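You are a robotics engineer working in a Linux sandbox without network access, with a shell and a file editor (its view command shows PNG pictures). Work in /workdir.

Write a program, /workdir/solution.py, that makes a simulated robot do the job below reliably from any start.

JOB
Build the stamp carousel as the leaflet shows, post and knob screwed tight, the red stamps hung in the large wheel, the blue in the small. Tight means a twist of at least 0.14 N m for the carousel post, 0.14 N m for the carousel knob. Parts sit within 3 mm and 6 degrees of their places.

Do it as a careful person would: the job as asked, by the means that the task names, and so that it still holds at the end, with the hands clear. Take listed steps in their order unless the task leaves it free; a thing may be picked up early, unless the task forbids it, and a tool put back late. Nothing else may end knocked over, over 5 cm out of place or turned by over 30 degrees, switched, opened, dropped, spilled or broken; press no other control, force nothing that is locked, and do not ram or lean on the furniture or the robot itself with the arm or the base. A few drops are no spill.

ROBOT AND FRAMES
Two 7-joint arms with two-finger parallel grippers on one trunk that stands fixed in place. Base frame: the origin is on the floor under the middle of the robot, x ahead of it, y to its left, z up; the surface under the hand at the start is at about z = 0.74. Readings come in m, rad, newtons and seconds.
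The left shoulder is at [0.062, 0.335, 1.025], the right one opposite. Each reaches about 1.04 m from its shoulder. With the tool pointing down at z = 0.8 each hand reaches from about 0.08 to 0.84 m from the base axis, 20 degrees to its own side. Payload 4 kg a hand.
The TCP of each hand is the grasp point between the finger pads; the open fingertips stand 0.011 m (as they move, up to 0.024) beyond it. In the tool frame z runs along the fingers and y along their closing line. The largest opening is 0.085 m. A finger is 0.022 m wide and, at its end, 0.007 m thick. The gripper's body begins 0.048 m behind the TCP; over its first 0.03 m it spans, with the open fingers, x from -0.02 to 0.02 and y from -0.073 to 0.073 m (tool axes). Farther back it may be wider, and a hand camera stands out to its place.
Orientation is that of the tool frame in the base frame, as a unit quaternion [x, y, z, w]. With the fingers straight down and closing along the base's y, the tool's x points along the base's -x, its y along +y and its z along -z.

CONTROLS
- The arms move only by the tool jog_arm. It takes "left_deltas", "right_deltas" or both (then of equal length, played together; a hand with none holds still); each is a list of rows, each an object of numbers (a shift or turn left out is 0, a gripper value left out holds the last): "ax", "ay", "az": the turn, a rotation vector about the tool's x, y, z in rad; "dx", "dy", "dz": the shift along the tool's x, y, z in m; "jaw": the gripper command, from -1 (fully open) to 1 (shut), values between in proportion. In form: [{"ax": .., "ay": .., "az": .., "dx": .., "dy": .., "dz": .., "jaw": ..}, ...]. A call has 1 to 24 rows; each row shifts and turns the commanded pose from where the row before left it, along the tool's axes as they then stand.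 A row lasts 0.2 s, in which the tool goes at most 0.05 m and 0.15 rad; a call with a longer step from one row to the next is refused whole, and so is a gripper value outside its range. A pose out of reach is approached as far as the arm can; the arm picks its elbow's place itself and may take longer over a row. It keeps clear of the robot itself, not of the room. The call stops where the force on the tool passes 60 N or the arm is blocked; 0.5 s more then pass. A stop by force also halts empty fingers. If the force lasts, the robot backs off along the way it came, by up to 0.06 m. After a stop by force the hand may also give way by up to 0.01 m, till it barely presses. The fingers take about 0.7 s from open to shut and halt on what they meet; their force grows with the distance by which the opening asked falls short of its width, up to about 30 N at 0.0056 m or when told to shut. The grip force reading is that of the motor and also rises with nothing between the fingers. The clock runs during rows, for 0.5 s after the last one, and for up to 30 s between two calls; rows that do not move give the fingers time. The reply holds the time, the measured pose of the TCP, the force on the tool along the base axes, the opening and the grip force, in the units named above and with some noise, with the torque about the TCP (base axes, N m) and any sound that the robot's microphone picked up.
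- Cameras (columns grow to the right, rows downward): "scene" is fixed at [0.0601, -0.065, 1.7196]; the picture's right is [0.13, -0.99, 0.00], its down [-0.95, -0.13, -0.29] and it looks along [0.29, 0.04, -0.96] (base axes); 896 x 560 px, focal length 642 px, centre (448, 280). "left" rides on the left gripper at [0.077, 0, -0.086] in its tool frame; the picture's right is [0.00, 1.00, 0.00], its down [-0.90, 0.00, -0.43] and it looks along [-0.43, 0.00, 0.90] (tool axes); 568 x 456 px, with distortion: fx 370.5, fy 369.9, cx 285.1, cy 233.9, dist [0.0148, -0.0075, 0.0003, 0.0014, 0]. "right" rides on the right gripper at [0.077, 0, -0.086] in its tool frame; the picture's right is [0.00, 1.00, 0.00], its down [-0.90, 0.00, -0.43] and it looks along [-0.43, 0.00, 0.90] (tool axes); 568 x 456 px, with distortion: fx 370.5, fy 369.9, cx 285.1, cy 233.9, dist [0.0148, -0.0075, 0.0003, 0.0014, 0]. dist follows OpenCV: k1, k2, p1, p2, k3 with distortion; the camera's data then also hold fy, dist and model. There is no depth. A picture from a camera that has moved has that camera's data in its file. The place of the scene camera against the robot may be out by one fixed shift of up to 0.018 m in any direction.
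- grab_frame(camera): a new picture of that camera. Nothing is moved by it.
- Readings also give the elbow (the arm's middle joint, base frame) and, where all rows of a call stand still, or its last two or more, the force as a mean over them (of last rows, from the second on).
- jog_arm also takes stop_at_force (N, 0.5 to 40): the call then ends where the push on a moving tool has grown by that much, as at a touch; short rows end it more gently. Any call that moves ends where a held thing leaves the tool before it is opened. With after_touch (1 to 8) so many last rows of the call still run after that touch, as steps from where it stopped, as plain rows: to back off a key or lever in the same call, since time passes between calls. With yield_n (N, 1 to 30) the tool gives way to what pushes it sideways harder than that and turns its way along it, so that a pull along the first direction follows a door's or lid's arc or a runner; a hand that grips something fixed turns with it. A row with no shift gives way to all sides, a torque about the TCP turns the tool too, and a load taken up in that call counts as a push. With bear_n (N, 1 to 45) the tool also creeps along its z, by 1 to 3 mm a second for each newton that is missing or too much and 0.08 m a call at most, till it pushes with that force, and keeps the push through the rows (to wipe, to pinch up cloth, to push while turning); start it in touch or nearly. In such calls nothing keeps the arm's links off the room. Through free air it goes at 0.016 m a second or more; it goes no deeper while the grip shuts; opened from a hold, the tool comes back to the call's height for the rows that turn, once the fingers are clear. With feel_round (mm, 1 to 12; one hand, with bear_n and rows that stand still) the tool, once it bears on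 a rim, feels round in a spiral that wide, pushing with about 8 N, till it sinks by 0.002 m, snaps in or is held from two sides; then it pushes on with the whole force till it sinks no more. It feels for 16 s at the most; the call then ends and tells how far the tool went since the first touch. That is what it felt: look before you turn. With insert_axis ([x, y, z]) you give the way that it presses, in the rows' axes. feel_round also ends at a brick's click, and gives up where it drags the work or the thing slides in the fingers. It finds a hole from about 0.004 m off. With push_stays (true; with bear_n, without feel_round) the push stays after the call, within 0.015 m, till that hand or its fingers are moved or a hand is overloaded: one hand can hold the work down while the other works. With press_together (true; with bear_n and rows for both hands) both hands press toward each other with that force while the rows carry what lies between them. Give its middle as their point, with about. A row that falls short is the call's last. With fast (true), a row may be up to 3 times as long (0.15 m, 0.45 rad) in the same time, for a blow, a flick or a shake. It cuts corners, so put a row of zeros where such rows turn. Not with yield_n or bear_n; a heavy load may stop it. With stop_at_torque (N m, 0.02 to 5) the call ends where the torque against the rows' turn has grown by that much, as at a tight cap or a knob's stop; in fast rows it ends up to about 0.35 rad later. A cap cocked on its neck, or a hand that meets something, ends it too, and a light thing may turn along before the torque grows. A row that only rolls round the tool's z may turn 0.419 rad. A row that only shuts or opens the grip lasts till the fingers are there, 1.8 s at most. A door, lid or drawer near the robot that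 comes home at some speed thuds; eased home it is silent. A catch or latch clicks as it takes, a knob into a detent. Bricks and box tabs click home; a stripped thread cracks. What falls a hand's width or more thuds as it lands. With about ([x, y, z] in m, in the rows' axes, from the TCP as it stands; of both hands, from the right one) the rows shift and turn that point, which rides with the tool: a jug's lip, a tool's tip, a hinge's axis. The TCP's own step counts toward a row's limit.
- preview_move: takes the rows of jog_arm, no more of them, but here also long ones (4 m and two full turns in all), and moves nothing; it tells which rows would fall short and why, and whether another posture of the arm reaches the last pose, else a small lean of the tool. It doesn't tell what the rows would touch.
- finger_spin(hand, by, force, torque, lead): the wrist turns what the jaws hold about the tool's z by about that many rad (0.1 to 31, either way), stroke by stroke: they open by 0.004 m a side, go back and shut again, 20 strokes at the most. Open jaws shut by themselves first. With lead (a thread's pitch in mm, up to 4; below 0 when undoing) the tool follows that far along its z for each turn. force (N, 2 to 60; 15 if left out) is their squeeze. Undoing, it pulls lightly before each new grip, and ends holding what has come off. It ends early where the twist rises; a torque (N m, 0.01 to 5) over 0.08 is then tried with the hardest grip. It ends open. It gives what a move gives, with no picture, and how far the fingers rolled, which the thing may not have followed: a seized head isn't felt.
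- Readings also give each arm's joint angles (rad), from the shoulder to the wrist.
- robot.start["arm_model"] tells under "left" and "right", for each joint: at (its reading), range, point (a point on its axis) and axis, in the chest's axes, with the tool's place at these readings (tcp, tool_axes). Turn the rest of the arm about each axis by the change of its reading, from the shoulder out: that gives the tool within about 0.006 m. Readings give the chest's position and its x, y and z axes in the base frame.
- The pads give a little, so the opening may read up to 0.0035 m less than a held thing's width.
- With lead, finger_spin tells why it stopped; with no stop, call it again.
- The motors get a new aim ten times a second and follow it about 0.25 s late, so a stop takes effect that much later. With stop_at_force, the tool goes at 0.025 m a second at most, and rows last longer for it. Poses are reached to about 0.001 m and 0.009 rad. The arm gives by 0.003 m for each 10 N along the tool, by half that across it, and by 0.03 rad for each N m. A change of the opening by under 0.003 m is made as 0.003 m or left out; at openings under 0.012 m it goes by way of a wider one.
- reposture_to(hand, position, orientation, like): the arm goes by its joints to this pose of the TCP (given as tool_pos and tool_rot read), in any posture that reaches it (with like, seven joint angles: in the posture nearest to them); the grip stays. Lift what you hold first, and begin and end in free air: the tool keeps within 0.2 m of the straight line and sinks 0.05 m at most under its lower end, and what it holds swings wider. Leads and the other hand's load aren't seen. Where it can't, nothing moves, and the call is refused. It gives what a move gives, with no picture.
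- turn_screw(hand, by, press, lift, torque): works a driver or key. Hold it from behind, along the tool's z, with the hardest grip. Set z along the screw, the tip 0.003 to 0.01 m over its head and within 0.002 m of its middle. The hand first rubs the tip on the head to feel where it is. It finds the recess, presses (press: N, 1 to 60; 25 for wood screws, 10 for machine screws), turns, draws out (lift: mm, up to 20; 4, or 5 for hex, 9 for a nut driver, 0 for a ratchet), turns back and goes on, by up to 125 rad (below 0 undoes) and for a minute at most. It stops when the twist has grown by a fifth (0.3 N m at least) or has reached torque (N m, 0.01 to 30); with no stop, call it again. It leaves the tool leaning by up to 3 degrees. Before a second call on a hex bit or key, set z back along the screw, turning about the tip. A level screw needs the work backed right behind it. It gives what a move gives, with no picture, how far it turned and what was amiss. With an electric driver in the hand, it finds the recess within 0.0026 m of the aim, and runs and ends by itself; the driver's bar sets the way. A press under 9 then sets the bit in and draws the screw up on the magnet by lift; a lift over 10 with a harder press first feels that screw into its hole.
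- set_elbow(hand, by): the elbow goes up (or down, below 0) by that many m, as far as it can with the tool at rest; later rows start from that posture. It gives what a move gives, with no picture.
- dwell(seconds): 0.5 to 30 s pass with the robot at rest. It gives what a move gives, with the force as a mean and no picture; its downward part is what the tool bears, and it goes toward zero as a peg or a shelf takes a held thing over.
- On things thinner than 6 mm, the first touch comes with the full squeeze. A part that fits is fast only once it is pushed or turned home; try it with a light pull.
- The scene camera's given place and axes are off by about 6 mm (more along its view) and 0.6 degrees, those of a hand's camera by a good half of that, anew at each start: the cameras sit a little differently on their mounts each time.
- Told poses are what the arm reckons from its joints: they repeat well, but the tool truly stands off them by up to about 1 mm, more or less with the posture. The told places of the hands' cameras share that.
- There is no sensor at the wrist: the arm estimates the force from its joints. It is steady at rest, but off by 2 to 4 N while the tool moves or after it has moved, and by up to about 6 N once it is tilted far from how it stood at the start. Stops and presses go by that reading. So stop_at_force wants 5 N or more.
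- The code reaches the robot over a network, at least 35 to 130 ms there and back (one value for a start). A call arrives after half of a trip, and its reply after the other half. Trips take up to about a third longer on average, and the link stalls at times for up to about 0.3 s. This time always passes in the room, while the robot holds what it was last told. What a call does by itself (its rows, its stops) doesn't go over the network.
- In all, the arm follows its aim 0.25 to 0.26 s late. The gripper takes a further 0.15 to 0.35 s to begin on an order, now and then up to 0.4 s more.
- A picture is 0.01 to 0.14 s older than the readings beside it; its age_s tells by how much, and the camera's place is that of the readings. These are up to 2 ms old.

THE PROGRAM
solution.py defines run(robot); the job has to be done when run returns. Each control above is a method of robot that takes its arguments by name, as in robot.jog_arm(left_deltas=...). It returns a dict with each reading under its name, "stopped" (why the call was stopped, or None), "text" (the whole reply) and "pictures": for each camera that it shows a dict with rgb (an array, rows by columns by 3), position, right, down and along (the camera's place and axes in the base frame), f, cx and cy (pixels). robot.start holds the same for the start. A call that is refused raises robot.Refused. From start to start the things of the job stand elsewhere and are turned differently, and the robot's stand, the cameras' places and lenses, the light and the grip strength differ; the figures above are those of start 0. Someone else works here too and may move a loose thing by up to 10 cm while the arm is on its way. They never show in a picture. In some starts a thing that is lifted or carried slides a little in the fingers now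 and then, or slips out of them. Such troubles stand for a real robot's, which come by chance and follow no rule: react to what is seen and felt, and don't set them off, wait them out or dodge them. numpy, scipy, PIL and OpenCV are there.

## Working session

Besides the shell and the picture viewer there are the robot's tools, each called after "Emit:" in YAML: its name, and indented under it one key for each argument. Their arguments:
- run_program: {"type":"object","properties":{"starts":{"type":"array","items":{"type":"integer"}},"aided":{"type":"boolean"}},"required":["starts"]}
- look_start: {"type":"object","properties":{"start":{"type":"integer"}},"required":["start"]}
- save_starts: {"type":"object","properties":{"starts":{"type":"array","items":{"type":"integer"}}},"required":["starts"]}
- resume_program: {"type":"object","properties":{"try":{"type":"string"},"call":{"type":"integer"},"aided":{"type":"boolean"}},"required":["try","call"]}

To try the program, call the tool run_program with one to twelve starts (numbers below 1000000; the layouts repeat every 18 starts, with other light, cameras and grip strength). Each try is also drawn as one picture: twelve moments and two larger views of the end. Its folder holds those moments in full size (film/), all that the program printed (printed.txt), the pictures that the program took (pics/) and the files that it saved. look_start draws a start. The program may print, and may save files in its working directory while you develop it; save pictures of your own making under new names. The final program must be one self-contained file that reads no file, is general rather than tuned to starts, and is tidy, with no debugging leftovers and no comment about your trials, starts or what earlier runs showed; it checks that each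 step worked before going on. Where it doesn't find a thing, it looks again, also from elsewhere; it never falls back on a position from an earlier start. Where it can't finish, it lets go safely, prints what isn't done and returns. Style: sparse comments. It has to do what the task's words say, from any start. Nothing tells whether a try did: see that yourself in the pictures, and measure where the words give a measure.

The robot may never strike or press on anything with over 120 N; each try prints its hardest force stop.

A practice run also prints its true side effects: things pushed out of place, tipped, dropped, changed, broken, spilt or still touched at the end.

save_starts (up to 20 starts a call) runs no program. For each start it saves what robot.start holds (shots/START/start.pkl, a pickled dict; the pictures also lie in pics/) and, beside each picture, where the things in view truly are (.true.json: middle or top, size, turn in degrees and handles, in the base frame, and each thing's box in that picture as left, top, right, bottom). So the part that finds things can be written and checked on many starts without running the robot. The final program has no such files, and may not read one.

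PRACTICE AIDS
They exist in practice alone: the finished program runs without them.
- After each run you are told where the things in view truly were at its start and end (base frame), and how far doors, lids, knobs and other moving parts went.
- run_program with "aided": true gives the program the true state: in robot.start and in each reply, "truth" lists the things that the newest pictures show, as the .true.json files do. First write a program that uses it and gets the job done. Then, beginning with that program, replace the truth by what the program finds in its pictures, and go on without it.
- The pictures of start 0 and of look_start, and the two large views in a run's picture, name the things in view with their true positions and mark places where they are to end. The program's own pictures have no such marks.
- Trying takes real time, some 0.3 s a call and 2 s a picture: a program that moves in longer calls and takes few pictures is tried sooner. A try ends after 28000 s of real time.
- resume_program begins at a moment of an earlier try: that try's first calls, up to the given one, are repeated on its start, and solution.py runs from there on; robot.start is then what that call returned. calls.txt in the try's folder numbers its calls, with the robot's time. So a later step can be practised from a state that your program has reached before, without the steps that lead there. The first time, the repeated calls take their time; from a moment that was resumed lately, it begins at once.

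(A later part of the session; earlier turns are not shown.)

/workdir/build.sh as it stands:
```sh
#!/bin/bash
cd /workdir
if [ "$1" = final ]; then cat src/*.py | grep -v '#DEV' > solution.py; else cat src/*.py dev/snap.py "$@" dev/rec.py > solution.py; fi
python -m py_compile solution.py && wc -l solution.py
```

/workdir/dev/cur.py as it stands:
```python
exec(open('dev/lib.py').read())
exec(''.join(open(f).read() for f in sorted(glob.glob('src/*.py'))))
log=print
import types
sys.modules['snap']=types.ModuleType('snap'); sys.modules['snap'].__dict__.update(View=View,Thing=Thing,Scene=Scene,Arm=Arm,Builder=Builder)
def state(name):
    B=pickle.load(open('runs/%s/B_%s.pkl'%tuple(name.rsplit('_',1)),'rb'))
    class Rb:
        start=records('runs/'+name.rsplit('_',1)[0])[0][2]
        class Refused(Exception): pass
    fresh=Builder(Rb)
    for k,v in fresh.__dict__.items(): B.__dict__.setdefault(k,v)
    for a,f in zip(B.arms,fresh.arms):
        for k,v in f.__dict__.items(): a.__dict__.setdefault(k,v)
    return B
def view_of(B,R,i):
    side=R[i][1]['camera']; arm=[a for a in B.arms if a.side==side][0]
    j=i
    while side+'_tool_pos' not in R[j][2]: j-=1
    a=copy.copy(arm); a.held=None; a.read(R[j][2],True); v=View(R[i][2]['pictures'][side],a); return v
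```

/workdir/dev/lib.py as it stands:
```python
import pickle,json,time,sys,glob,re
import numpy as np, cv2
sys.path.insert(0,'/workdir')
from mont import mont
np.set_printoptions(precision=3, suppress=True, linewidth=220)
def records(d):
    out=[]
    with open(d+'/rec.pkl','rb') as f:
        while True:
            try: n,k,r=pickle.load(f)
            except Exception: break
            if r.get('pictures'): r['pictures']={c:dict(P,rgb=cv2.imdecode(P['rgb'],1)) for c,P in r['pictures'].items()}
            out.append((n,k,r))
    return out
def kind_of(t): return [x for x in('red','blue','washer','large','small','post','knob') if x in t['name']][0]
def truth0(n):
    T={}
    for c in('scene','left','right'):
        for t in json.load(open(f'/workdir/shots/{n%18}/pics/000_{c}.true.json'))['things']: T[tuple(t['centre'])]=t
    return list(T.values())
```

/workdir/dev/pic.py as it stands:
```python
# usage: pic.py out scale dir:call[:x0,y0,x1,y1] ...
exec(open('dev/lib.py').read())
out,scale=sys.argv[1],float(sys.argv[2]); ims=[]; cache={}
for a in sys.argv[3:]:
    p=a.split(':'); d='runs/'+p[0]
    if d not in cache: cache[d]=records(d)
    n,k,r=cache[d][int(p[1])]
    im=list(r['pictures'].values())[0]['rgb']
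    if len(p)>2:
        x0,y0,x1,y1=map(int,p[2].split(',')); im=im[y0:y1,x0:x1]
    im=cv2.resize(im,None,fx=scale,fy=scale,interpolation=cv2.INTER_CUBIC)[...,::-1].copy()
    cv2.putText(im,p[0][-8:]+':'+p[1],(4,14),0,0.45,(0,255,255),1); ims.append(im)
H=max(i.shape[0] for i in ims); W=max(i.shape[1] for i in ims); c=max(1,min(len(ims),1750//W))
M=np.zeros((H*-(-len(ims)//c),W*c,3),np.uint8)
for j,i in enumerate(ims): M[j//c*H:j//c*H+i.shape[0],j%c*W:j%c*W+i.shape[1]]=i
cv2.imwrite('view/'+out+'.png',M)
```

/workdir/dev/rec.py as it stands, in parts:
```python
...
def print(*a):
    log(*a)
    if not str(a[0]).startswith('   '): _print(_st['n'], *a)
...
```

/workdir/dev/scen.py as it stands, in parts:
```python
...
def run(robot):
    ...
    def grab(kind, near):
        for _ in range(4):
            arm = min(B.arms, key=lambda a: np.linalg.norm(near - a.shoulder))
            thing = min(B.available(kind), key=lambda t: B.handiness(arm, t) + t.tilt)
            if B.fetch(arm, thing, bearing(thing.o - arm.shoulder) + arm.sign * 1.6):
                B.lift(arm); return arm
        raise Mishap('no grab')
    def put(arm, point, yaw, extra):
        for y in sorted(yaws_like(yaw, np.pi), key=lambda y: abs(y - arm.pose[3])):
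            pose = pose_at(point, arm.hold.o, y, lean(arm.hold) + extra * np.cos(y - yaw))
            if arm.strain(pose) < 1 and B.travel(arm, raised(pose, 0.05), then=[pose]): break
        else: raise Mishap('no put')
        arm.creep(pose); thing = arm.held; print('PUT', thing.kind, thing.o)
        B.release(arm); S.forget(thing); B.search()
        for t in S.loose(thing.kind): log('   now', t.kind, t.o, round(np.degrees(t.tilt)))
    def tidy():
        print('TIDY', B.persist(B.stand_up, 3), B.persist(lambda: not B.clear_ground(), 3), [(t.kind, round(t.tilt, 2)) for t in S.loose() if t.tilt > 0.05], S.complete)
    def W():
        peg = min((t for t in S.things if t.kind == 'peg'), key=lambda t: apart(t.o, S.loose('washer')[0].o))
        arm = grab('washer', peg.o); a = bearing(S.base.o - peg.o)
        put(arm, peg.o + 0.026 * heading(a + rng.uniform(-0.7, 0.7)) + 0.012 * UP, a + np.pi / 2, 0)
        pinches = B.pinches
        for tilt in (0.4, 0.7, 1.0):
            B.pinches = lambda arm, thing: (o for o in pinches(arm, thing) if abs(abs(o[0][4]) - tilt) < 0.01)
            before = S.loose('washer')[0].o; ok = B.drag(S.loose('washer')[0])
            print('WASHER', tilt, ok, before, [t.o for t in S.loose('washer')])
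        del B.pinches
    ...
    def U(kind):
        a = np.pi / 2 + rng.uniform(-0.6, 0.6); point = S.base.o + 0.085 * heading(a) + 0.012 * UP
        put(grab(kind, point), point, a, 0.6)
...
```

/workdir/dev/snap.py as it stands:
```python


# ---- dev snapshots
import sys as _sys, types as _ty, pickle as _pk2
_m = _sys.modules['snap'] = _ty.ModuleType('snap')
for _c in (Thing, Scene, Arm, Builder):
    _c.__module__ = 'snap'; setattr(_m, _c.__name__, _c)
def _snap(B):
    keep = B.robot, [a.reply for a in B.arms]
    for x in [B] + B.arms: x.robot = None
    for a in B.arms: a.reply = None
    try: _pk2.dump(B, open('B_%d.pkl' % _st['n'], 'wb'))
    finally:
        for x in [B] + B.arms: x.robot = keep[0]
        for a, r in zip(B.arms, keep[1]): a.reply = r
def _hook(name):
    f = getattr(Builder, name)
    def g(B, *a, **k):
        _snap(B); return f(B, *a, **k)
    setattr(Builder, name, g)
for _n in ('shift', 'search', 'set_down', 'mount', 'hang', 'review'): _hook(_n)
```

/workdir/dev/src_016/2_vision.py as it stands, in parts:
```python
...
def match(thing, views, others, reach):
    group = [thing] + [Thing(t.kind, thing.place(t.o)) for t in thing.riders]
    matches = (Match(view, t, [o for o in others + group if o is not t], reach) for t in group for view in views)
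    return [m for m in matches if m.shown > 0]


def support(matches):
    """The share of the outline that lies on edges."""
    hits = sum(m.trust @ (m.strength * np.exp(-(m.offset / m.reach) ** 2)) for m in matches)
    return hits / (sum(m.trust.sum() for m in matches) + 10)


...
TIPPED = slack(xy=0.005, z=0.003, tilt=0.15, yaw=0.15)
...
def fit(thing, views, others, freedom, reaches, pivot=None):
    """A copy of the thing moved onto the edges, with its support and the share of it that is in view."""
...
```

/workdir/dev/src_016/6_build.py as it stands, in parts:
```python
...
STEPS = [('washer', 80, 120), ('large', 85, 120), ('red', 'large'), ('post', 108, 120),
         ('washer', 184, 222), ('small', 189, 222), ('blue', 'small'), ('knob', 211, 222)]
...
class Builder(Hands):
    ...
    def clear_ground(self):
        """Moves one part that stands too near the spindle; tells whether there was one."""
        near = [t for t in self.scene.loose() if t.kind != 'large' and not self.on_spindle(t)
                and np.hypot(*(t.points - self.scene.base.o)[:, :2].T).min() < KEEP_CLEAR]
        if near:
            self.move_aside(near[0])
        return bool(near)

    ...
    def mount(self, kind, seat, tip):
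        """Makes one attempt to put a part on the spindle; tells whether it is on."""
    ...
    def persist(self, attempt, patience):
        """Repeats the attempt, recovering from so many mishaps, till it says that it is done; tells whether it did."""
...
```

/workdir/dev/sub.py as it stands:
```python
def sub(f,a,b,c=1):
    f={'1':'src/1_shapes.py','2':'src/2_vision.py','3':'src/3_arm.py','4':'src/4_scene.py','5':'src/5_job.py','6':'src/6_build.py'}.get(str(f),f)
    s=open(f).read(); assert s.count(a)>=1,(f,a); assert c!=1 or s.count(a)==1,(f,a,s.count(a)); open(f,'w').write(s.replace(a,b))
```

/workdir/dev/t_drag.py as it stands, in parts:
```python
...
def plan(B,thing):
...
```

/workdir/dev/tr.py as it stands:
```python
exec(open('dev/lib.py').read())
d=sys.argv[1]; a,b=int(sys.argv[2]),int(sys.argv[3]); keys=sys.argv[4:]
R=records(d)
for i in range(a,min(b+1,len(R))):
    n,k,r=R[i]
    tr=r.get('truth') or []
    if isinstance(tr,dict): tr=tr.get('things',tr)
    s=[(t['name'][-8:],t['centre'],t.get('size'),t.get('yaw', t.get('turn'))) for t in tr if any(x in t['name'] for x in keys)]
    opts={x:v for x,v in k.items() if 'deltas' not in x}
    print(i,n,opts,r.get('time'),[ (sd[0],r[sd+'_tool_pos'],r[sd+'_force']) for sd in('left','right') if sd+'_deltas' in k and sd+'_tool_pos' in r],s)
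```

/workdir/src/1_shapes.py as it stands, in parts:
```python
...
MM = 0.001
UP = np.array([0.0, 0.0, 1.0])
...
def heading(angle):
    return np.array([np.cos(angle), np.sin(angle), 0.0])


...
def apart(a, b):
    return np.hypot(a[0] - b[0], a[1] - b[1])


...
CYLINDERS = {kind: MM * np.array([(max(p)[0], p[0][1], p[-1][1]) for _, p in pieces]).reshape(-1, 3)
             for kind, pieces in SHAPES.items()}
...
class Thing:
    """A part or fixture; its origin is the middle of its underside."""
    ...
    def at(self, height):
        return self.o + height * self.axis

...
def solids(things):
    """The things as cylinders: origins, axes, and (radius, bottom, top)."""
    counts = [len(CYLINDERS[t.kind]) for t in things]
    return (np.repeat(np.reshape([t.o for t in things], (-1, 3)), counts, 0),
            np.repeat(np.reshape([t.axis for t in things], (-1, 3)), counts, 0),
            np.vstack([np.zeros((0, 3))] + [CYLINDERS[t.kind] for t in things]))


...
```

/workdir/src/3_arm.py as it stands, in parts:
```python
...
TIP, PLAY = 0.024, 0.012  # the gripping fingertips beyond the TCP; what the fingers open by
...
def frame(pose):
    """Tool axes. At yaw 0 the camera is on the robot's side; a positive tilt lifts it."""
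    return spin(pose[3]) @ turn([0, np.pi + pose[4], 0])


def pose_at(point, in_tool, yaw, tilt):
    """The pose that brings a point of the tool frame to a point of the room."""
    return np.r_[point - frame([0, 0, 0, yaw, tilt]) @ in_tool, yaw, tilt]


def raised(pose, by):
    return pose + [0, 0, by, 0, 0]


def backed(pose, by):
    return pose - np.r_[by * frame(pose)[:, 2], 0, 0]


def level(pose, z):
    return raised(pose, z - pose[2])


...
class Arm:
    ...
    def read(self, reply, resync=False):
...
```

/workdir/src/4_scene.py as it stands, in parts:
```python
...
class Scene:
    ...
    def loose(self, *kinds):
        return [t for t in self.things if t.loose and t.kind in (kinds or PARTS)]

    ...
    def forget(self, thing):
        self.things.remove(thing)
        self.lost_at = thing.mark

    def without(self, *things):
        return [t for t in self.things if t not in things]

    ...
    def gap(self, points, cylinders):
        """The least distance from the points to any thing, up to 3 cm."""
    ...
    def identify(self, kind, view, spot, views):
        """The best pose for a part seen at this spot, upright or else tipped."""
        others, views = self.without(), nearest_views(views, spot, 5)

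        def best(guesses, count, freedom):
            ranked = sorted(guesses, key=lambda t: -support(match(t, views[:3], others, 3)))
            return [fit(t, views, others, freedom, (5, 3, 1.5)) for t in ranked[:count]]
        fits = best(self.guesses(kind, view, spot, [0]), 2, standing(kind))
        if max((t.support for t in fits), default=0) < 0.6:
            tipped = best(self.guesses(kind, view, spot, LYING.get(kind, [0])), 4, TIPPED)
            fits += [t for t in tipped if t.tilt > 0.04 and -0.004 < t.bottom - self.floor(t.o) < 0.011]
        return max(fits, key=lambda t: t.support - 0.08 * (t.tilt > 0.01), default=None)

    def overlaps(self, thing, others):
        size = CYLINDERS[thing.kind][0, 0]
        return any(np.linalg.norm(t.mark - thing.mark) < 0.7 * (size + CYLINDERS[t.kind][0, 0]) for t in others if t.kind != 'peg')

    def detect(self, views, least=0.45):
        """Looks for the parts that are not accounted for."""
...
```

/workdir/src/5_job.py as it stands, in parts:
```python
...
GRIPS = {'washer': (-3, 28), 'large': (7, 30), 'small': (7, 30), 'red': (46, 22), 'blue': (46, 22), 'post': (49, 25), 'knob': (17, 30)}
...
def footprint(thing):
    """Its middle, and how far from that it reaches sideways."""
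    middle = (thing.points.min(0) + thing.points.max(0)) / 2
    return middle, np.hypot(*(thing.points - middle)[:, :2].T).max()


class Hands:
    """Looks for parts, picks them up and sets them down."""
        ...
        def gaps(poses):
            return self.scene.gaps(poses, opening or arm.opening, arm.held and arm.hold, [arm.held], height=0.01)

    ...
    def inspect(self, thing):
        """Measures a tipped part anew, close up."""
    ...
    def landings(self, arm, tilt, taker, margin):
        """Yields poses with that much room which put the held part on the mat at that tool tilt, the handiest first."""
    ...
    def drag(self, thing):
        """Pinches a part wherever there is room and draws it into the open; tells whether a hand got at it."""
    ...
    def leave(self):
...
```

Emit:
run_program:
  starts: [3,11,15,2]
  aided: true

```text
start 3: the program crashed; ended at 230 s after 152 calls; force stops 0; side effects: none; picture: runs/017_start3/film.png
truly, at the start (base frame, m): brass washer middle [0.538, -0.085, 0.759], turned -90.0 degrees; large wheel middle [0.571, 0.27, 0.76], turned -90.0 degrees; red knob stamp middle [0.468, 0.299, 0.78], turned 97.0 degrees; red knob stamp middle [0.379, 0.229, 0.78], turned 145.0 degrees; red knob stamp middle [0.428, -0.013, 0.78], turned -155.0 degrees; red knob stamp middle [0.475, 0.393, 0.771], turned -170.0 degrees; red knob stamp middle [0.532, -0.031, 0.78], turned -127.0 degrees; red knob stamp middle [0.63, -0.013, 0.78], turned -158.0 degrees; brass washer middle [0.478, -0.085, 0.759], turned -90.0 degrees; small wheel middle [0.501, -0.195, 0.76], turned 4.0 degrees; blue knob stamp middle [0.395, 0.112, 0.78], turned -171.0 degrees; blue knob stamp middle [0.394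, -0.077, 0.78], turned -46.0 degrees; blue knob stamp middle [0.358, -0.009, 0.78], turned 177.0 degrees; blue knob stamp middle [0.338, -0.23, 0.771], turned 39.0 degrees; carousel post middle [0.613, -0.08, 0.806], turned 90.0 degrees; carousel knob middle [0.636, 0.055, 0.765], turned -36.0 degrees
truly, at the end (base frame, m): brass washer middle [0.55, -0.126, 0.751], turned -144.0 degrees; large wheel middle [0.523, 0.06, 0.845], turned -91.0 degrees; red knob stamp middle [0.468, 0.299, 0.78], turned 97.0 degrees; red knob stamp middle [0.379, 0.229, 0.78], turned 145.0 degrees; red knob stamp middle [0.428, -0.013, 0.78], turned -155.0 degrees; red knob stamp middle [0.475, 0.393, 0.771], turned -170.0 degrees; red knob stamp middle [0.604, -0.161, 0.78], turned -82.0 degrees; red knob stamp middle [0.63, -0.013, 0.78], turned -158.0 degrees; small wheel middle [0.501, -0.195, 0.76], turned 4.0 degrees; blue knob stamp middle [0.395, 0.112, 0.78], turned -171.0 degrees; blue knob stamp middle [0.394, -0.077, 0.78], turned -46.0 degrees; blue knob stamp middle [0.358, -0.009, 0.78], turned 177.0 degrees; blue knob stamp middle [0.338, -0.23, 0.771], turned 39.0 degrees; carousel post middle [0.613, -0.08, 0.806], turned 90.0 degrees; carousel knob middle [0.464, 0.2, 0.765], turned -21.0 degrees; folded yellow t-shirt middle [0.513, -0.385, 0.771], turned -89.0 degrees
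118 SCENARIO W
131 PUT washer [ 0.549 -0.065  0.774]
143 WASHER 0.4 False [ 0.549 -0.057  0.749] [array([ 0.549, -0.057,  0.749])]
Traceback (most recent call last):
  File "solution.py", line 1704, in run
    _run(r)
    ~~~~^^^
  File "solution.py", line 1667, in run
    B.persist(lambda: f() or True, 0)
    ~~~~~~~~~^^^^^^^^^^^^^^^^^^^^^^^^
  File "solution.py", line 1565, in persist
    if attempt():
       ~~~~~~~^^
  File "solution.py", line 1667, in <lambda>
    B.persist(lambda: f() or True, 0)
                      ~^^
  File "solution.py", line 1651, in W
    before = S.loose('washer')[0].o; ok = B.drag(S.loose('washer')[0])
                                          ~~~~~~^^^^^^^^^^^^^^^^^^^^^^
  File "solution.py", line 1200, in drag
    self.search()
    ~~~~~~~~~~~^^
  File "solution.py", line 1618, in g
    _snap(B); return f(B, *a, **k)
    ~~~~~^^^
  File "solution.py", line 1611, in _snap
    try: _pk2.dump(B, open('B_%d.pkl' % _st['n'], 'wb'))
         ~~~~~~~~~^^^^^^^^^^^^^^^^^^^^^^^^^^^^^^^^^^^^^^
AttributeError: Can't get local object 'run.<locals>.W.<locals>.<lambda>'

start 11: the program ran to its end; ended at 864 s after 609 calls; force stops 0; side effects: none; picture: runs/017_start11/film.png
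truly, at the start (base frame, m): brass washer middle [0.488, -0.135, 0.759], turned -90.0 degrees; large wheel middle [0.521, 0.22, 0.76], turned -90.0 degrees; red knob stamp middle [0.349, 0.307, 0.78], turned -61.0 degrees; red knob stamp middle [0.316, 0.202, 0.78], turned 138.0 degrees; red knob stamp middle [0.356, 0.043, 0.78], turned 99.0 degrees; red knob stamp middle [0.415, 0.274, 0.78], turned -90.0 degrees; red knob stamp middle [0.593, 0.088, 0.78], turned -113.0 degrees; red knob stamp middle [0.376, -0.1, 0.78], turned 0.0 degrees; brass washer middle [0.428, -0.135, 0.759], turned -90.0 degrees; small wheel middle [0.533, -0.225, 0.76], turned -90.0 degrees; blue knob stamp middle [0.381, -0.22, 0.78], turned -161.0 degrees; blue knob stamp middle [0.4, -0.274, 0.78], turned -52.0 degrees; blue knob stamp middle [0.37, -0.145, 0.78], turned -3.0 degrees; blue knob stamp middle [0.447, -0.179, 0.78], turned 47.0 degrees; carousel post middle [0.563, -0.13, 0.806], turned 90.0 degrees; carousel knob middle [0.305, -0.048, 0.765], turned 29.0 degrees
truly, at the end (base frame, m): large wheel middle [0.473, 0.011, 0.845], turned -89.0 degrees; red knob stamp middle [0.349, 0.307, 0.78], turned -61.0 degrees; red knob stamp middle [0.316, 0.202, 0.78], turned 138.0 degrees; red knob stamp middle [0.356, 0.043, 0.78], turned 99.0 degrees; red knob stamp middle [0.415, 0.274, 0.78], turned -90.0 degrees; red knob stamp middle [0.593, 0.088, 0.78], turned -113.0 degrees; red knob stamp middle [0.434, 0.152, 0.78], turned 15.0 degrees; brass washer middle [0.382, -0.082, 0.751], turned -69.0 degrees; small wheel middle [0.533, -0.232, 0.76], turned -82.0 degrees; blue knob stamp middle [0.381, -0.22, 0.78], turned -161.0 degrees; blue knob stamp middle [0.369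, -0.145, 0.78], turned -4.0 degrees; blue knob stamp middle [0.553, 0.249, 0.78], turned 175.0 degrees; carousel post middle [0.563, -0.13, 0.806], turned 90.0 degrees; carousel knob middle [0.306, -0.048, 0.765], turned 28.0 degrees; folded yellow t-shirt middle [0.463, -0.435, 0.771], turned -89.0 degrees
86 SCENARIO W
99 PUT washer [ 0.42  -0.111  0.762]
110 WASHER 0.4 False [ 0.419 -0.112  0.749] [array([ 0.419, -0.112,  0.749])]
110 WASHER 0.7 False [ 0.419 -0.112  0.749] [array([ 0.419, -0.112,  0.749])]
110 WASHER 1.0 False [ 0.419 -0.112  0.749] [array([ 0.419, -0.112,  0.749])]
110 TIDY True True [] True
110 SCENARIO L
119 Trouble: no put.
143 TIDY True True [] True
143 SCENARIO P
155 PUT small [ 0.491 -0.166  0.802]
205 Trouble: the fingers met something on the way down.
227 Trouble: the blue stamp is not where it was.
250 Trouble: the blue stamp is not where it was.
275 Trouble: the blue stamp is not where it was.
285 TIDY False True [('blue', np.float64(1.59))] True
285 SCENARIO U blue
295 Trouble: no put.
335 Trouble: the blue stamp is not where it was.
359 Trouble: the blue stamp is not where it was.
384 Trouble: the blue stamp is not where it was.
408 Trouble: the blue stamp is not where it was.
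418 TIDY False True [('blue', np.float64(1.57))] True
418 SCENARIO U washer
481 Trouble: no put.
519 Trouble: the blue stamp is not where it was.
584 TIDY True True [] True
584 SCENARIO U knob
593 Trouble: no put.
608 TIDY True True [] True
real 1378 cpu 117

start 15: the program crashed; ended at 248 s after 141 calls; force stops 0; side effects: none; picture: runs/017_start15/film.png
truly, at the start (base frame, m): brass washer middle [0.438, -0.185, 0.759], turned -90.0 degrees; large wheel middle [0.471, 0.17, 0.76], turned -90.0 degrees; red knob stamp middle [0.324, 0.208, 0.78], turned 141.0 degrees; red knob stamp middle [0.297, -0.077, 0.78], turned 140.0 degrees; red knob stamp middle [0.351, 0.153, 0.78], turned 157.0 degrees; red knob stamp middle [0.547, 0.285, 0.771], turned 132.0 degrees; red knob stamp middle [0.294, 0.15, 0.78], turned -13.0 degrees; red knob stamp middle [0.295, -0.005, 0.78], turned 42.0 degrees; brass washer middle [0.378, -0.185, 0.759], turned -90.0 degrees; small wheel middle [0.524, -0.289, 0.76], turned 89.0 degrees; blue knob stamp middle [0.453, -0.143, 0.78], turned 162.0 degrees; blue knob stamp middle [0.404, -0.234, 0.78], turned -116.0 degrees; blue knob stamp middle [0.311, -0.155, 0.78], turned -105.0 degrees; blue knob stamp middle [0.35, -0.33, 0.78], turned -134.0 degrees; carousel post middle [0.513, -0.18, 0.806], turned 90.0 degrees; carousel knob middle [0.426, -0.325, 0.765], turned 78.0 degrees
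truly, at the end (base frame, m): large wheel middle [0.423, -0.039, 0.845], turned -91.0 degrees; red knob stamp middle [0.324, 0.208, 0.78], turned 141.0 degrees; red knob stamp middle [0.297, -0.077, 0.78], turned 140.0 degrees; red knob stamp middle [0.351, 0.153, 0.78], turned 157.0 degrees; red knob stamp middle [0.547, 0.285, 0.771], turned 132.0 degrees; red knob stamp middle [0.294, 0.15, 0.78], turned -13.0 degrees; red knob stamp middle [0.295, -0.005, 0.78], turned 42.0 degrees; brass washer middle [0.286, -0.252, 0.751], turned -32.0 degrees; small wheel middle [0.524, -0.289, 0.76], turned 89.0 degrees; blue knob stamp middle [0.343, 0.08, 0.78], turned -167.0 degrees; blue knob stamp middle [0.404, -0.234, 0.78], turned -116.0 degrees; blue knob stamp middle [0.311, -0.155, 0.78], turned -105.0 degrees; blue knob stamp middle [0.35, -0.33, 0.78], turned -134.0 degrees; carousel post middle [0.513, -0.18, 0.806], turned 90.0 degrees; carousel knob middle [0.426, -0.325, 0.765], turned 78.0 degrees; folded yellow t-shirt middle [0.413, -0.485, 0.771], turned -89.0 degrees
106 SCENARIO W
119 PUT washer [ 0.378 -0.16   0.772]
Traceback (most recent call last):
  File "solution.py", line 1704, in run
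    _run(r)
    ~~~~^^^
  File "solution.py", line 1667, in run
    B.persist(lambda: f() or True, 0)
    ~~~~~~~~~^^^^^^^^^^^^^^^^^^^^^^^^
  File "solution.py", line 1565, in persist
    if attempt():
       ~~~~~~~^^
  File "solution.py", line 1667, in <lambda>
    B.persist(lambda: f() or True, 0)
                      ~^^
  File "solution.py", line 1651, in W
    before = S.loose('washer')[0].o; ok = B.drag(S.loose('washer')[0])
                                          ~~~~~~^^^^^^^^^^^^^^^^^^^^^^
  File "solution.py", line 1200, in drag
    self.search()
    ~~~~~~~~~~~^^
  File "solution.py", line 1618, in g
    _snap(B); return f(B, *a, **k)
    ~~~~~^^^
  File "solution.py", line 1611, in _snap
    try: _pk2.dump(B, open('B_%d.pkl' % _st['n'], 'wb'))
         ~~~~~~~~~^^^^^^^^^^^^^^^^^^^^^^^^^^^^^^^^^^^^^^
AttributeError: Can't get local object 'run.<locals>.W.<locals>.<lambda>'

start 2: the program crashed; ended at 229 s after 154 calls; force stops 0; side effects: none; picture: runs/017_start2/film.png
truly, at the start (base frame, m): brass washer middle [0.538, -0.235, 0.759], turned -90.0 degrees; large wheel middle [0.571, 0.12, 0.76], turned -90.0 degrees; red knob stamp middle [0.365, 0.195, 0.78], turned 85.0 degrees; red knob stamp middle [0.539, -0.19, 0.78], turned -158.0 degrees; red knob stamp middle [0.61, -0.045, 0.78], turned 104.0 degrees; red knob stamp middle [0.366, 0.246, 0.771], turned -30.0 degrees; red knob stamp middle [0.394, 0.098, 0.78], turned -22.0 degrees; red knob stamp middle [0.388, -0.015, 0.78], turned -167.0 degrees; brass washer middle [0.478, -0.235, 0.759], turned -90.0 degrees; small wheel middle [0.582, -0.341, 0.76], turned -177.0 degrees; blue knob stamp middle [0.394, -0.25, 0.78], turned -60.0 degrees; blue knob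 stamp middle [0.44, -0.367, 0.78], turned -145.0 degrees; blue knob stamp middle [0.667, -0.173, 0.771], turned 80.0 degrees; blue knob stamp middle [0.492, -0.338, 0.78], turned 74.0 degrees; carousel post middle [0.613, -0.23, 0.806], turned 90.0 degrees; carousel knob middle [0.456, 0.048, 0.765], turned -153.0 degrees
truly, at the end (base frame, m): large wheel middle [0.523, -0.089, 0.845], turned -90.0 degrees; red knob stamp middle [0.503, -0.29, 0.78], turned -128.0 degrees; red knob stamp middle [0.424, -0.191, 0.78], turned 134.0 degrees; red knob stamp middle [0.394, 0.098, 0.78], turned -22.0 degrees; red knob stamp middle [0.388, -0.015, 0.78], turned -167.0 degrees; brass washer middle [0.408, -0.307, 0.751], turned -62.0 degrees; small wheel middle [0.582, -0.341, 0.76], turned -177.0 degrees; blue knob stamp middle [0.394, -0.25, 0.78], turned -60.0 degrees; blue knob stamp middle [0.44, -0.367, 0.78], turned -145.0 degrees; blue knob stamp middle [0.667, -0.173, 0.771], turned 80.0 degrees; blue knob stamp middle [0.492, -0.338, 0.78], turned 74.0 degrees; carousel post middle [0.613, -0.23, 0.806], turned 90.0 degrees; carousel knob middle [0.456, 0.048, 0.765], turned -153.0 degrees; folded yellow t-shirt middle [0.513, -0.534, 0.771], turned -89.0 degrees; carousel board middle [0.503, -0.09, 0.753], turned -90.0 degrees; carousel foot middle [0.523, -0.09, 0.808], turned -90.0 degrees
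120 SCENARIO W
133 PUT washer [ 0.499 -0.22   0.763]
Traceback (most recent call last):
  File "solution.py", line 1704, in run
    _run(r)
    ~~~~^^^
  File "solution.py", line 1667, in run
    B.persist(lambda: f() or True, 0)
    ~~~~~~~~~^^^^^^^^^^^^^^^^^^^^^^^^
  File "solution.py", line 1565, in persist
    if attempt():
       ~~~~~~~^^
  File "solution.py", line 1667, in <lambda>
    B.persist(lambda: f() or True, 0)
                      ~^^
  File "solution.py", line 1651, in W
    before = S.loose('washer')[0].o; ok = B.drag(S.loose('washer')[0])
                                          ~~~~~~^^^^^^^^^^^^^^^^^^^^^^
  File "solution.py", line 1200, in drag
    self.search()
    ~~~~~~~~~~~^^
  File "solution.py", line 1618, in g
    _snap(B); return f(B, *a, **k)
    ~~~~~^^^
  File "solution.py", line 1611, in _snap
    try: _pk2.dump(B, open('B_%d.pkl' % _st['n'], 'wb'))
         ~~~~~~~~~^^^^^^^^^^^^^^^^^^^^^^^^^^^^^^^^^^^^^^
AttributeError: Can't get local object 'run.<locals>.W.<locals>.<lambda>'
```

```bash
cd /workdir && grep -v '   try' runs/017_start11/log.txt | cut -c1-170 | grep -v -e '   slot' -e '   track' | awk '$1>=108 && $1<=255' | awk '{k=$3$4; if(k==p && $3=="no") next; p=k; print}' | head -70
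```

```text
 110  174    now washer [ 0.419 -0.112  0.749] 0
 110  174 WASHER 0.4 False [ 0.419 -0.112  0.749] [array([ 0.419, -0.112,  0.749])]
 110  174 WASHER 0.7 False [ 0.419 -0.112  0.749] [array([ 0.419, -0.112,  0.749])]
 110  174 WASHER 1.0 False [ 0.419 -0.112  0.749] [array([ 0.419, -0.112,  0.749])]
 110  174 TIDY True True [] True
 110  174 SCENARIO L
 112  179 pick red right [ 0.356  0.043  0.819 -0.785  0.   ] room 0.0136 14
 113  179    sight [ 0.73  -0.746  0.   ] 0.87 1.0
 115  182    sight [-0.01  -0.032  0.   ] 0.87 1.0
 117  184    grip 0.0216 [-0.53  -0.    70.601] [-0.109  0.077  0.   ] 0.8
 119  186    hold [-0.035  0.017  0.   ] 0.0 [0.81 0.81 0.81 0.81 0.81 0.82 0.82 0.81] 0.49
 119  186 Trouble: no put.
 120  186    hold [ 0.004  0.031 -0.   ] -0.0 [0.82 0.81 0.81 0.82 0.81 0.82 0.82 0.82] 0.49
 122  189 set down red right [ 0.356  0.042  0.819 -0.785  0.   ] [0.356 0.041 0.749] 0.10591426891927702
 125  192    sight [0.653 0.61  0.   ] 0.83 1.0
 125  192 search 0 [] None
 143  211 TIDY True True [] True
 143  211 SCENARIO P
 145  217 pick small right [ 0.534 -0.227  0.78  -2.88   0.   ] room 0.0245 20
 146  217    sight [-1.932  1.371  0.   ] 0.8 0.85
 148  221    sight [0.16  0.105 0.   ] 0.69 0.52
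 150  223    grip 0.03 [ 2.174  0.    31.692] [-0.117 -0.132  0.001] 0.64
 152  225    hold [ 0.466 -0.217 -1.127] 0.0 [0.66 0.74 0.73 0.3  0.22 0.75 0.75 0.74] 0.53
 155  230       short right [ 0.489 -0.166  0.804 -3.04  -0.004] [-0.645 -0.411 28.524] [-1.2, 0.5, 2.5] stopped in row 7 (right hand): the force on the tool changed by a
 155  230 PUT small [ 0.491 -0.166  0.802]
 157  233 search 0 ['small'] [ 0.491 -0.166  0.805]
 166  242    refresh blue [ 0.447 -0.18   0.749] [-5.189  0.366  0.   ] 0.06 0.09 3.0
 166  242    now small [ 0.477 -0.171  0.765] 16
 175  250 inspected small [ 0.476 -0.171  0.765] [ 0.235 -0.158  0.959] 16.448207337878195 0.9067989607851494
 177  258 pick small right [ 0.484 -0.175  0.795 -3.403 -0.271] room 0.008 45
 178  258    sight [0.879 0.396 0.   ] 0.86 0.87
 180  261    sight [0.202 0.133 0.   ] 0.74 0.46
 182  264    grip 0.0305 [ 0.916 -0.    31.169] [-0.04  -1.485  0.011] 0.48
 184  265    hold [0.036 0.179 0.   ] 0.0 [0.58 0.58 0.58 0.22 0.16 0.58 0.58 0.58] 0.49
 187  268    hold [-0.011  0.082 -0.   ] 0.0 [0.57 0.58 0.58 0.26 0.28 0.58 0.58 0.57] 0.49
 189  271 set down small right [ 0.532 -0.232  0.781 -3.142 -0.003] [ 0.532 -0.232  0.751] 0.4767578401343151
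 192  274    sight [-1.105 -0.867  0.   ] 0.8 0.77
 201  282 inspected blue [ 0.385 -0.238  0.767] [-0.026  0.994 -0.111] 96.35446013369817 0.5606046744614435
 203  286 pick blue right [ 0.384 -0.188  0.779 -1.545  0.   ] room 0.0028 8
 204  286    sight [-0.47   0.547  0.   ] 0.42 0.98
 205  290       short right [ 0.383 -0.187  0.779 -1.545  0.   ] [0.431 0.792 8.883] [-2.7, 0.5, -0.1] stopped in row 16 (right hand): the force on the tool changed by as
 205  290 Trouble: the fingers met something on the way down.
 206  294 search 0 ['blue'] [ 0.383 -0.187  0.762]
 224  306 inspected blue [ 0.386 -0.239  0.767] [-0.034  0.992 -0.121] 96.95479043901246 0.5528821037780746
 226  310 pick blue right [ 0.384 -0.187  0.778 -1.537 -0.2  ] room 0.0034 4
 227  310    sight [-1.032  1.011  0.   ] 0.34 0.72
 227  310 Trouble: the blue stamp is not where it was.
 228  314 search 0 ['blue'] [ 0.384 -0.189  0.761]
 246  327 inspected blue [ 0.385 -0.239  0.766] [-0.028  0.994 -0.103] 95.93121539390476 0.5688786278514079
 249  338       short left [ 0.384 -0.187  0.843  1.599  0.2  ] [-1.475 -0.921  2.   ] [0.6, -0.2, 0.3] 
 249  338 pick blue left [ 0.384 -0.187  0.778  1.599  0.2  ] room 0.0033 4
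 250  338    sight [-0.045  0.017  0.   ] 0.32 0.71
 250  338 Trouble: the blue stamp is not where it was.
 251  341 search 0 ['blue'] [ 0.384 -0.189  0.761]
 252  346       short left [0.38 0.5  1.08 1.9  0.  ] [-2.3  1.1 -2.1] [-1.1, -0.6, 0.6] 
```

```bash
cd /workdir && python dev/pic.py out 1.0 017_start11:195 017_start11:198 017_start11:201 017_start11:204 017_start11:227 017_start11:109 2>&1 | tail -1; python dev/tr.py runs/017_start11 200 202 blue | cut -c1-600; grep '   try blue' runs/017_start11/log.txt | awk '$1>=166 && $1<=250' | cut -c1-170 | head -30
```

```text
IndexError: list index out of range
200 jog_arm {} 282.3 [('r', [0.3564, -0.23, 0.8808], [-0.6, -0.8, 2.4])] [('ob stamp', [0.381, -0.22, 0.78], [0.024, 0.024, 0.062], -161.0), ('ob stamp', [0.4, -0.274, 0.78], [0.024, 0.024, 0.062], -52.0), ('ob stamp', [0.37, -0.145, 0.78], [0.024, 0.024, 0.062], -3.0), ('ob stamp', [0.404, -0.181, 0.761], [0.024, 0.024, 0.062], 102.0)]
201 grab_frame {'camera': 'right'} None [] [('ob stamp', [0.381, -0.22, 0.78], [0.024, 0.024, 0.062], -161.0), ('ob stamp', [0.4, -0.274, 0.78], [0.024, 0.024, 0.062], -52.0), ('ob stamp', [0.37, -0.145, 0.78], [0.024, 0.024, 0.062], -3.0), ('ob stamp', [0.404, -0.181, 0.761], [0.024, 0.024, 0.062], 102.0)]
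202 preview_move {} None [] [('ob stamp', [0.381, -0.22, 0.78], [0.024, 0.024, 0.062], -161.0), ('ob stamp', [0.4, -0.274, 0.78], [0.024, 0.024, 0.062], -52.0), ('ob stamp', [0.37, -0.145, 0.78], [0.024, 0.024, 0.062], -3.0), ('ob stamp', [0.404, -0.181, 0.761], [0.024, 0.024, 0.062], 102.0)]
 166  242    try blue 0.84 [ 0.382 -0.178  0.799] (array([ 0.435, -0.179,  0.763]), 91, 0.88, 2.7)
 201  282    try blue 0.89 [ 0.365 -0.175  0.799] (array([ 0.385, -0.238,  0.767]), 96, 0.56, 2.7)
 215  300    try blue 0.91 [ 0.369 -0.179  0.799] (array([ 0.434, -0.177,  0.762]), 91, 0.84, 3.0)
 224  306    try blue 0.9 [ 0.365 -0.176  0.799] (array([ 0.386, -0.239,  0.767]), 97, 0.55, 2.8)
 237  320    try blue 0.91 [ 0.369 -0.179  0.799] (array([ 0.385, -0.239,  0.765]), 94, 0.58, 2.9)
 246  327    try blue 0.9 [ 0.363 -0.176  0.799] (array([ 0.385, -0.239,  0.766]), 96, 0.57, 2.8)
```

```bash
cd /workdir && python dev/pic.py out 1.0 017_start11:195 017_start11:198 017_start11:201 2>&1 | tail -1
```

```text
(no output)
```

View /workdir/view/out.png

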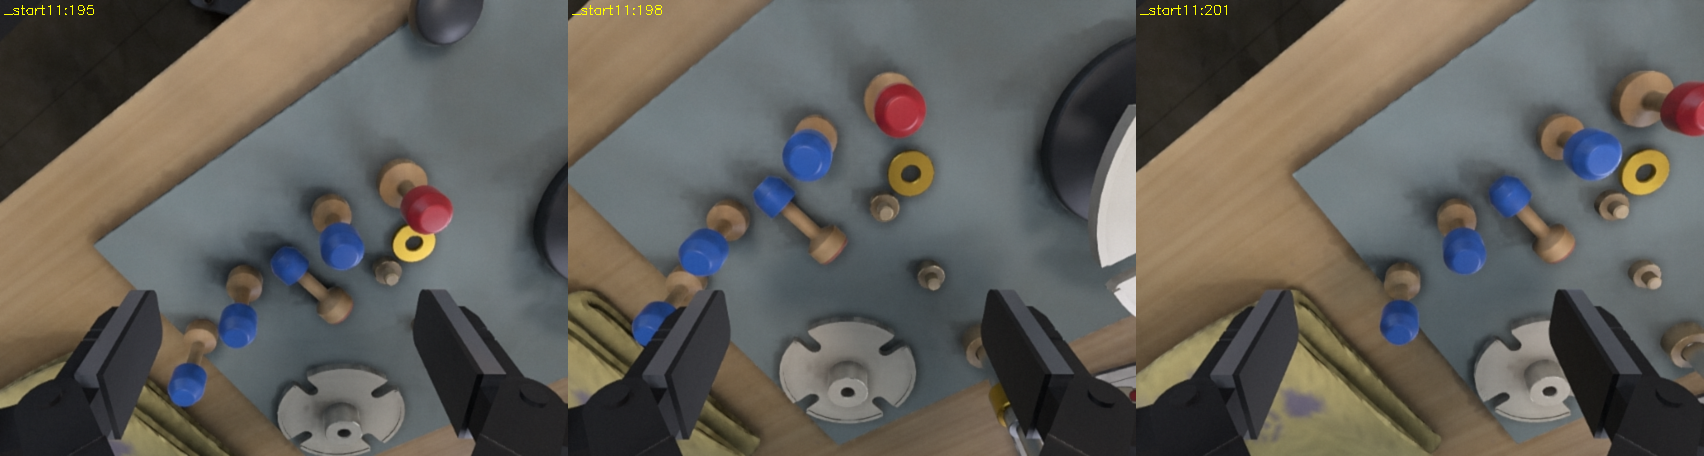

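```bash
cd /workdir && cat dev/t_tipped.py | head -50
```

```text
exec(open('dev/fake.py').read().replace('log=print','log=lambda *a:None').split("n=int(d.split")[0])
log=print
Hands.inspect=lambda s,t:t; Hands.sight=lambda *a:np.zeros(5); Hands.check_hold=lambda *a:None; Arm.look=lambda a:None; Arm.grip=lambda a,o:None
Arm.can=lambda a,*p:all(a.strain(x)<1.02 for x in p)
def mv(a,*path,**k):
    a.pose=path[-1]; a.p=a.pose[:3]; a.R=frame(a.pose)
    if a.held: a.take(a.held,a.hold)
    return True
Arm.move=mv
def close_on(B,arm,thing,pose,width): arm.move(pose); arm.take(thing,thing.seen_from(arm.p,arm.R)); arm.opening=width; arm.taken_at=pose
Hands.close_on=close_on
print([(t.kind,t.o,round(np.degrees(t.tilt))) for t in B.scene.loose() if t.tilt>0.25], B.scene.complete)
t=time.time(); B.persist(B.stand_up,2); print(time.time()-t,[(t.kind,t.o,round(np.degrees(t.tilt))) for t in B.scene.loose() if t.tilt>0.25])
```

```bash
cd /workdir && python - <<'E'
exec(open('dev/sub.py').read())
sub(4,'''            ranked = sorted(guesses, key=lambda t: -support(match(t, views[:3], others, 3)))
            return [fit(t, views, others, freedom, (5, 3, 1.5)) for t in ranked[:count]]
''','''            ranked = sorted((t for t in guesses if not self.overlaps(t, others)), key=lambda t: -support(match(t, views[:3], others, 3)))
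            return [fit(t, views, others, freedom, (5, 3, 1.5)) for t in ranked[:count]]
''')
sub(4,"LYING.get(kind, [0])), 4, TIPPED)","LYING.get(kind, [0])), 6, TIPPED)")
sub(4,'''        size = CYLINDERS[thing.kind][0, 0]
        return any(np.linalg.norm(t.mark - thing.mark) < 0.7 * (size + CYLINDERS[t.kind][0, 0]) for t in others if t.kind != 'peg')
''','''        size, others = CYLINDERS[thing.kind][0, 0], [t for t in others if t.kind not in ('peg', 'cup')]
        core = thing.at(np.linspace(0, CYLINDERS[thing.kind].max(0)[2], 10)[1:-1, None])
        return (any(np.linalg.norm(t.mark - thing.mark) < 0.7 * (size + CYLINDERS[t.kind][0, 0]) for t in others)
                or self.gap(core, solids([t for t in others if t.kind != 'base'])) == 0)
''')
E
cat > dev/t_insp.py <<'E'
exec(open('dev/cur.py').read())
log=lambda *a:None
from multiprocessing import Pool
def one(d):
    out=[]
    calls=[(int(l.split()[0]),l.split()[3]) for l in open(d+'/log.txt') if ' inspected ' in l]
    snaps=sorted(int(f.split('_')[-1][:-4]) for f in glob.glob(d+'/B_*.pkl'))
    if not calls or not snaps: return out
    R=records(d); seen=set()
    for c,kind in calls:
        n=max(s for s in snaps if s<=c-3)
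        B=state(d[5:]+'_%d'%n); idx=[i for i in range(n+1,c+1) if R[i][0]=='grab_frame'][-3:]
        views=[view_of(B,R,i) for i in idx]
        mid=np.mean([v.tool[0] for v in views],0)
        cand=[t for t in B.scene.loose(kind) if t.tilt>0.2]
        if not cand or 'truth' not in R[c][2]: continue
        thing=min(cand,key=lambda t:apart(t.mark,mid))
        T=[t for i in idx for t in R[i][2]['truth'] if kind in t['name']]
        if not T: continue
        tr=min(T,key=lambda t:apart(t['centre'],footprint(thing)[0]))['centre']
        key=(kind,tuple(np.round(tr,2)))
        if key in seen: continue
        seen.add(key)
        B.scene.forget(thing); t0=time.time(); B.scene.detect(views)
        f=min(B.scene.loose(kind),key=lambda t:apart(t.mark,thing.mark),default=None)
        if f is None: out.append((d,c,kind,'none')); continue
        centre=f.at(CYLINDERS[kind].max(0)[2]/2)
        out.append((d[5:],c,kind,'err',((centre-tr)*1000).round(1),round(np.degrees(f.tilt)),round(getattr(f,'support',0),2),'%.1fs'%(time.time()-t0)))
    return out
with Pool(4) as p:
    for o in p.map(one,sorted(glob.glob('runs/01[4-9]*')+glob.glob('runs/02*'))):
        for l in o: print(*l)
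E
nproc; python dev/t_insp.py
```

```text
2
014_start1 50 blue err [0.7 0.5 0.8] 92 0.86 1.3s
014_start12 50 red err [0.1 0.6 0.6] 93 0.75 2.5s
015_start1 50 blue err [0.2 0.4 0.8] 91 0.86 1.8s
016_start14 287 red err [ 0.4 -0.5  0.4] 94 0.87 2.4s
016_start15 73 blue err [-1.1 -0.2  0.8] 92 0.83 2.5s
016_start15 277 red err [-0.6  0.3 -0. ] 95 0.8 1.2s
016_start15 305 red err [-0.5 -0.  -0.3] 94 0.82 1.8s
016_start15 331 red err [0.1 0.7 0.4] 94 0.81 0.8s
016_start15 383 red err [-0.5  0.  -0. ] 95 0.82 1.2s
016_start15 409 red err [-0.   0.3  1.3] 94 0.82 1.2s
016_start3 245 knob err [ 1.1  0.7 -0.1] 69 0.82 0.7s
016_start3 279 knob err [ 0.6 -0.2  1.1] 69 0.81 0.7s
016_start3 606 small err [-0.  -0.4  0.4] 15 0.92 0.5s
016_start3 960 blue err [ 1.   0.6 -0.8] 91 0.83 1.0s
017_start11 175 small err [-1.2 -1.   1.8] 16 0.91 1.4s
017_start11 201 blue err [-0.5 -1.2  0.9] 91 0.84 1.2s
017_start11 246 blue err [ 22.6  36.5 -18.6] 91 0.85 1.0s
017_start11 567 blue err [0.8 0.7 0.4] 90 0.84 1.2s
```

```bash
cd /workdir && python - <<'E'
s=open('dev/scen.py').read()
a=s.index('    def W():')
s=s[:a]+'''    def U(kind, a, r, yaw, extra):
        point = S.base.o + r * heading(a) + (0.012 if extra else 0.002) * UP
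        arm = grab(kind, point); put(arm, point, a + yaw, extra)
    def L():
        p, R = S.leaflet
        thing = min(S.loose('red'), key=lambda t: apart(t.o, S.base.o + [0.1, 0.2, 0]))
        arm = grab('red', thing.o)
        pose = next(B.landings(arm, 0, arm, 0.02)); put(arm, pose_at(pose[:3], -arm.hold.o, *pose[3:])[:3] + 0.012 * UP, np.pi / 2, 0.6)
        thing = B.inspect(max(S.loose('red'), key=lambda t: t.tilt))
        point = p + R @ np.array([-0.024, 0, 0]); point = point + R[:, 1] * np.clip((thing.o - point) @ R[:, 1], -0.17, 0.17)
        def way_out(B, thing, pose, opening):
            end = pose + np.r_[(point - footprint(thing)[0])[:2], -0.009, 0, 0]
            return np.array([raised(pose, 0.08), level(end, pose[2] + 0.08), end, backed(end, 0.07)])
        pinches, real = Hands.pinches, Hands.way_out
        Hands.pinches = lambda B, arm, thing: (o for o in pinches(B, arm, thing) if o[1] > 0.06 and np.cos(o[0][3]) * o[0][4] < -0.3)
        Hands.way_out = way_out
        try: print('TO LEAFLET', B.drag(thing))
        finally: Hands.pinches, Hands.way_out = pinches, real
    B.persist(lambda: not B.clear_ground(), 2); B.persist(lambda: B.mount(*STEPS[0]), 2)
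    angles = rng.permutation([1.2, 2.5, 3.8, 5.1])
    for args in (('blue', angles[0], 0.118, 0, -0.6), ('red', angles[1], 0.075, np.pi / 2, 0.6), ('washer', angles[2], 0.072, np.pi / 2, 0), ('knob', angles[3], 0.072, np.pi / 2, 0)):
        B.persist(lambda: U(*args) or True, 0)
    B.persist(lambda: B.mount(*STEPS[1]), 2)
    print('UNDER', [(t.kind, round(apart(t.mark, S.base.o), 3), round(t.tilt, 1)) for t in S.loose() if apart(t.mark, S.base.o) < 0.11])
    tidy(); tidy()
    B.persist(lambda: L() or True, 0)
    tidy()
    B.leave()
'''
open('dev/scen.py','w').write(s)
E
./build.sh dev/scen.py; cat > /tmp/a.py <<'E'
__name__='x'
exec(open('dev/t_drag.py').read())
B=state('017_start11_125'); t=B.scene.loose('washer')[0]; print(t.o); plan(B,t)
B=state('017_start11_125'); S=B.scene; arm=B.arms[0]
for a in (1.2,2.5,3.8,5.1):
  for kind,r,yaw,extra in (('blue',0.118,0,-0.6),('red',0.075,np.pi/2,0.6),('washer',0.072,np.pi/2,0),('knob',0.072,np.pi/2,0)):
    axes=frame([0,0,0,0,0]); hold=Thing(kind,[0,0,TIP]-GRIPS[kind][0]*MM*axes[2]*(kind!='washer'),axes.T)
    point=S.base.o+r*heading(a)+(0.012 if extra else 0.002)*UP
    print(a,kind,[round(min(S.gaps([raised(pose_at(point,hold.o,a+yaw+k,extra*np.cos(k)),0.05)],0.03,hold,S.without(S.base),0.01)),4) for k in (0,np.pi)])
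E
python /tmp/a.py
```

```text
1709 solution.py
[ 0.419 -0.112  0.749]
  -> False
  1.8s
1.2 blue [np.float64(0.0287), np.float64(0.03)]
1.2 red [np.float64(0.03), np.float64(0.03)]
1.2 washer [np.float64(0.0), np.float64(0.0)]
1.2 knob [np.float64(0.0055), np.float64(0.0055)]
2.5 blue [np.float64(0.0287), np.float64(0.03)]
2.5 red [np.float64(0.03), np.float64(0.03)]
2.5 washer [np.float64(0.0), np.float64(0.0)]
2.5 knob [np.float64(0.0055), np.float64(0.0055)]
3.8 blue [np.float64(0.0287), np.float64(0.03)]
3.8 red [np.float64(0.03), np.float64(0.03)]
3.8 washer [np.float64(0.0), np.float64(0.0)]
3.8 knob [np.float64(0.0055), np.float64(0.0055)]
5.1 blue [np.float64(0.0287), np.float64(0.03)]
5.1 red [np.float64(0.03), np.float64(0.03)]
5.1 washer [np.float64(0.0), np.float64(0.0)]
5.1 knob [np.float64(0.0055), np.float64(0.0055)]
```

```bash
cd /workdir && sed -i "s/('washer', angles\[2\], 0.072, np.pi \/ 2, 0), ('knob', angles\[3\], 0.072, np.pi \/ 2, 0)/('washer', angles[2], 0.079, 0, 0), ('knob', angles[3], 0.077, 0, 0)/" dev/scen.py && grep -c "0.079" dev/scen.py && ./build.sh dev/scen.py
```

```text
1
1709 solution.py
```

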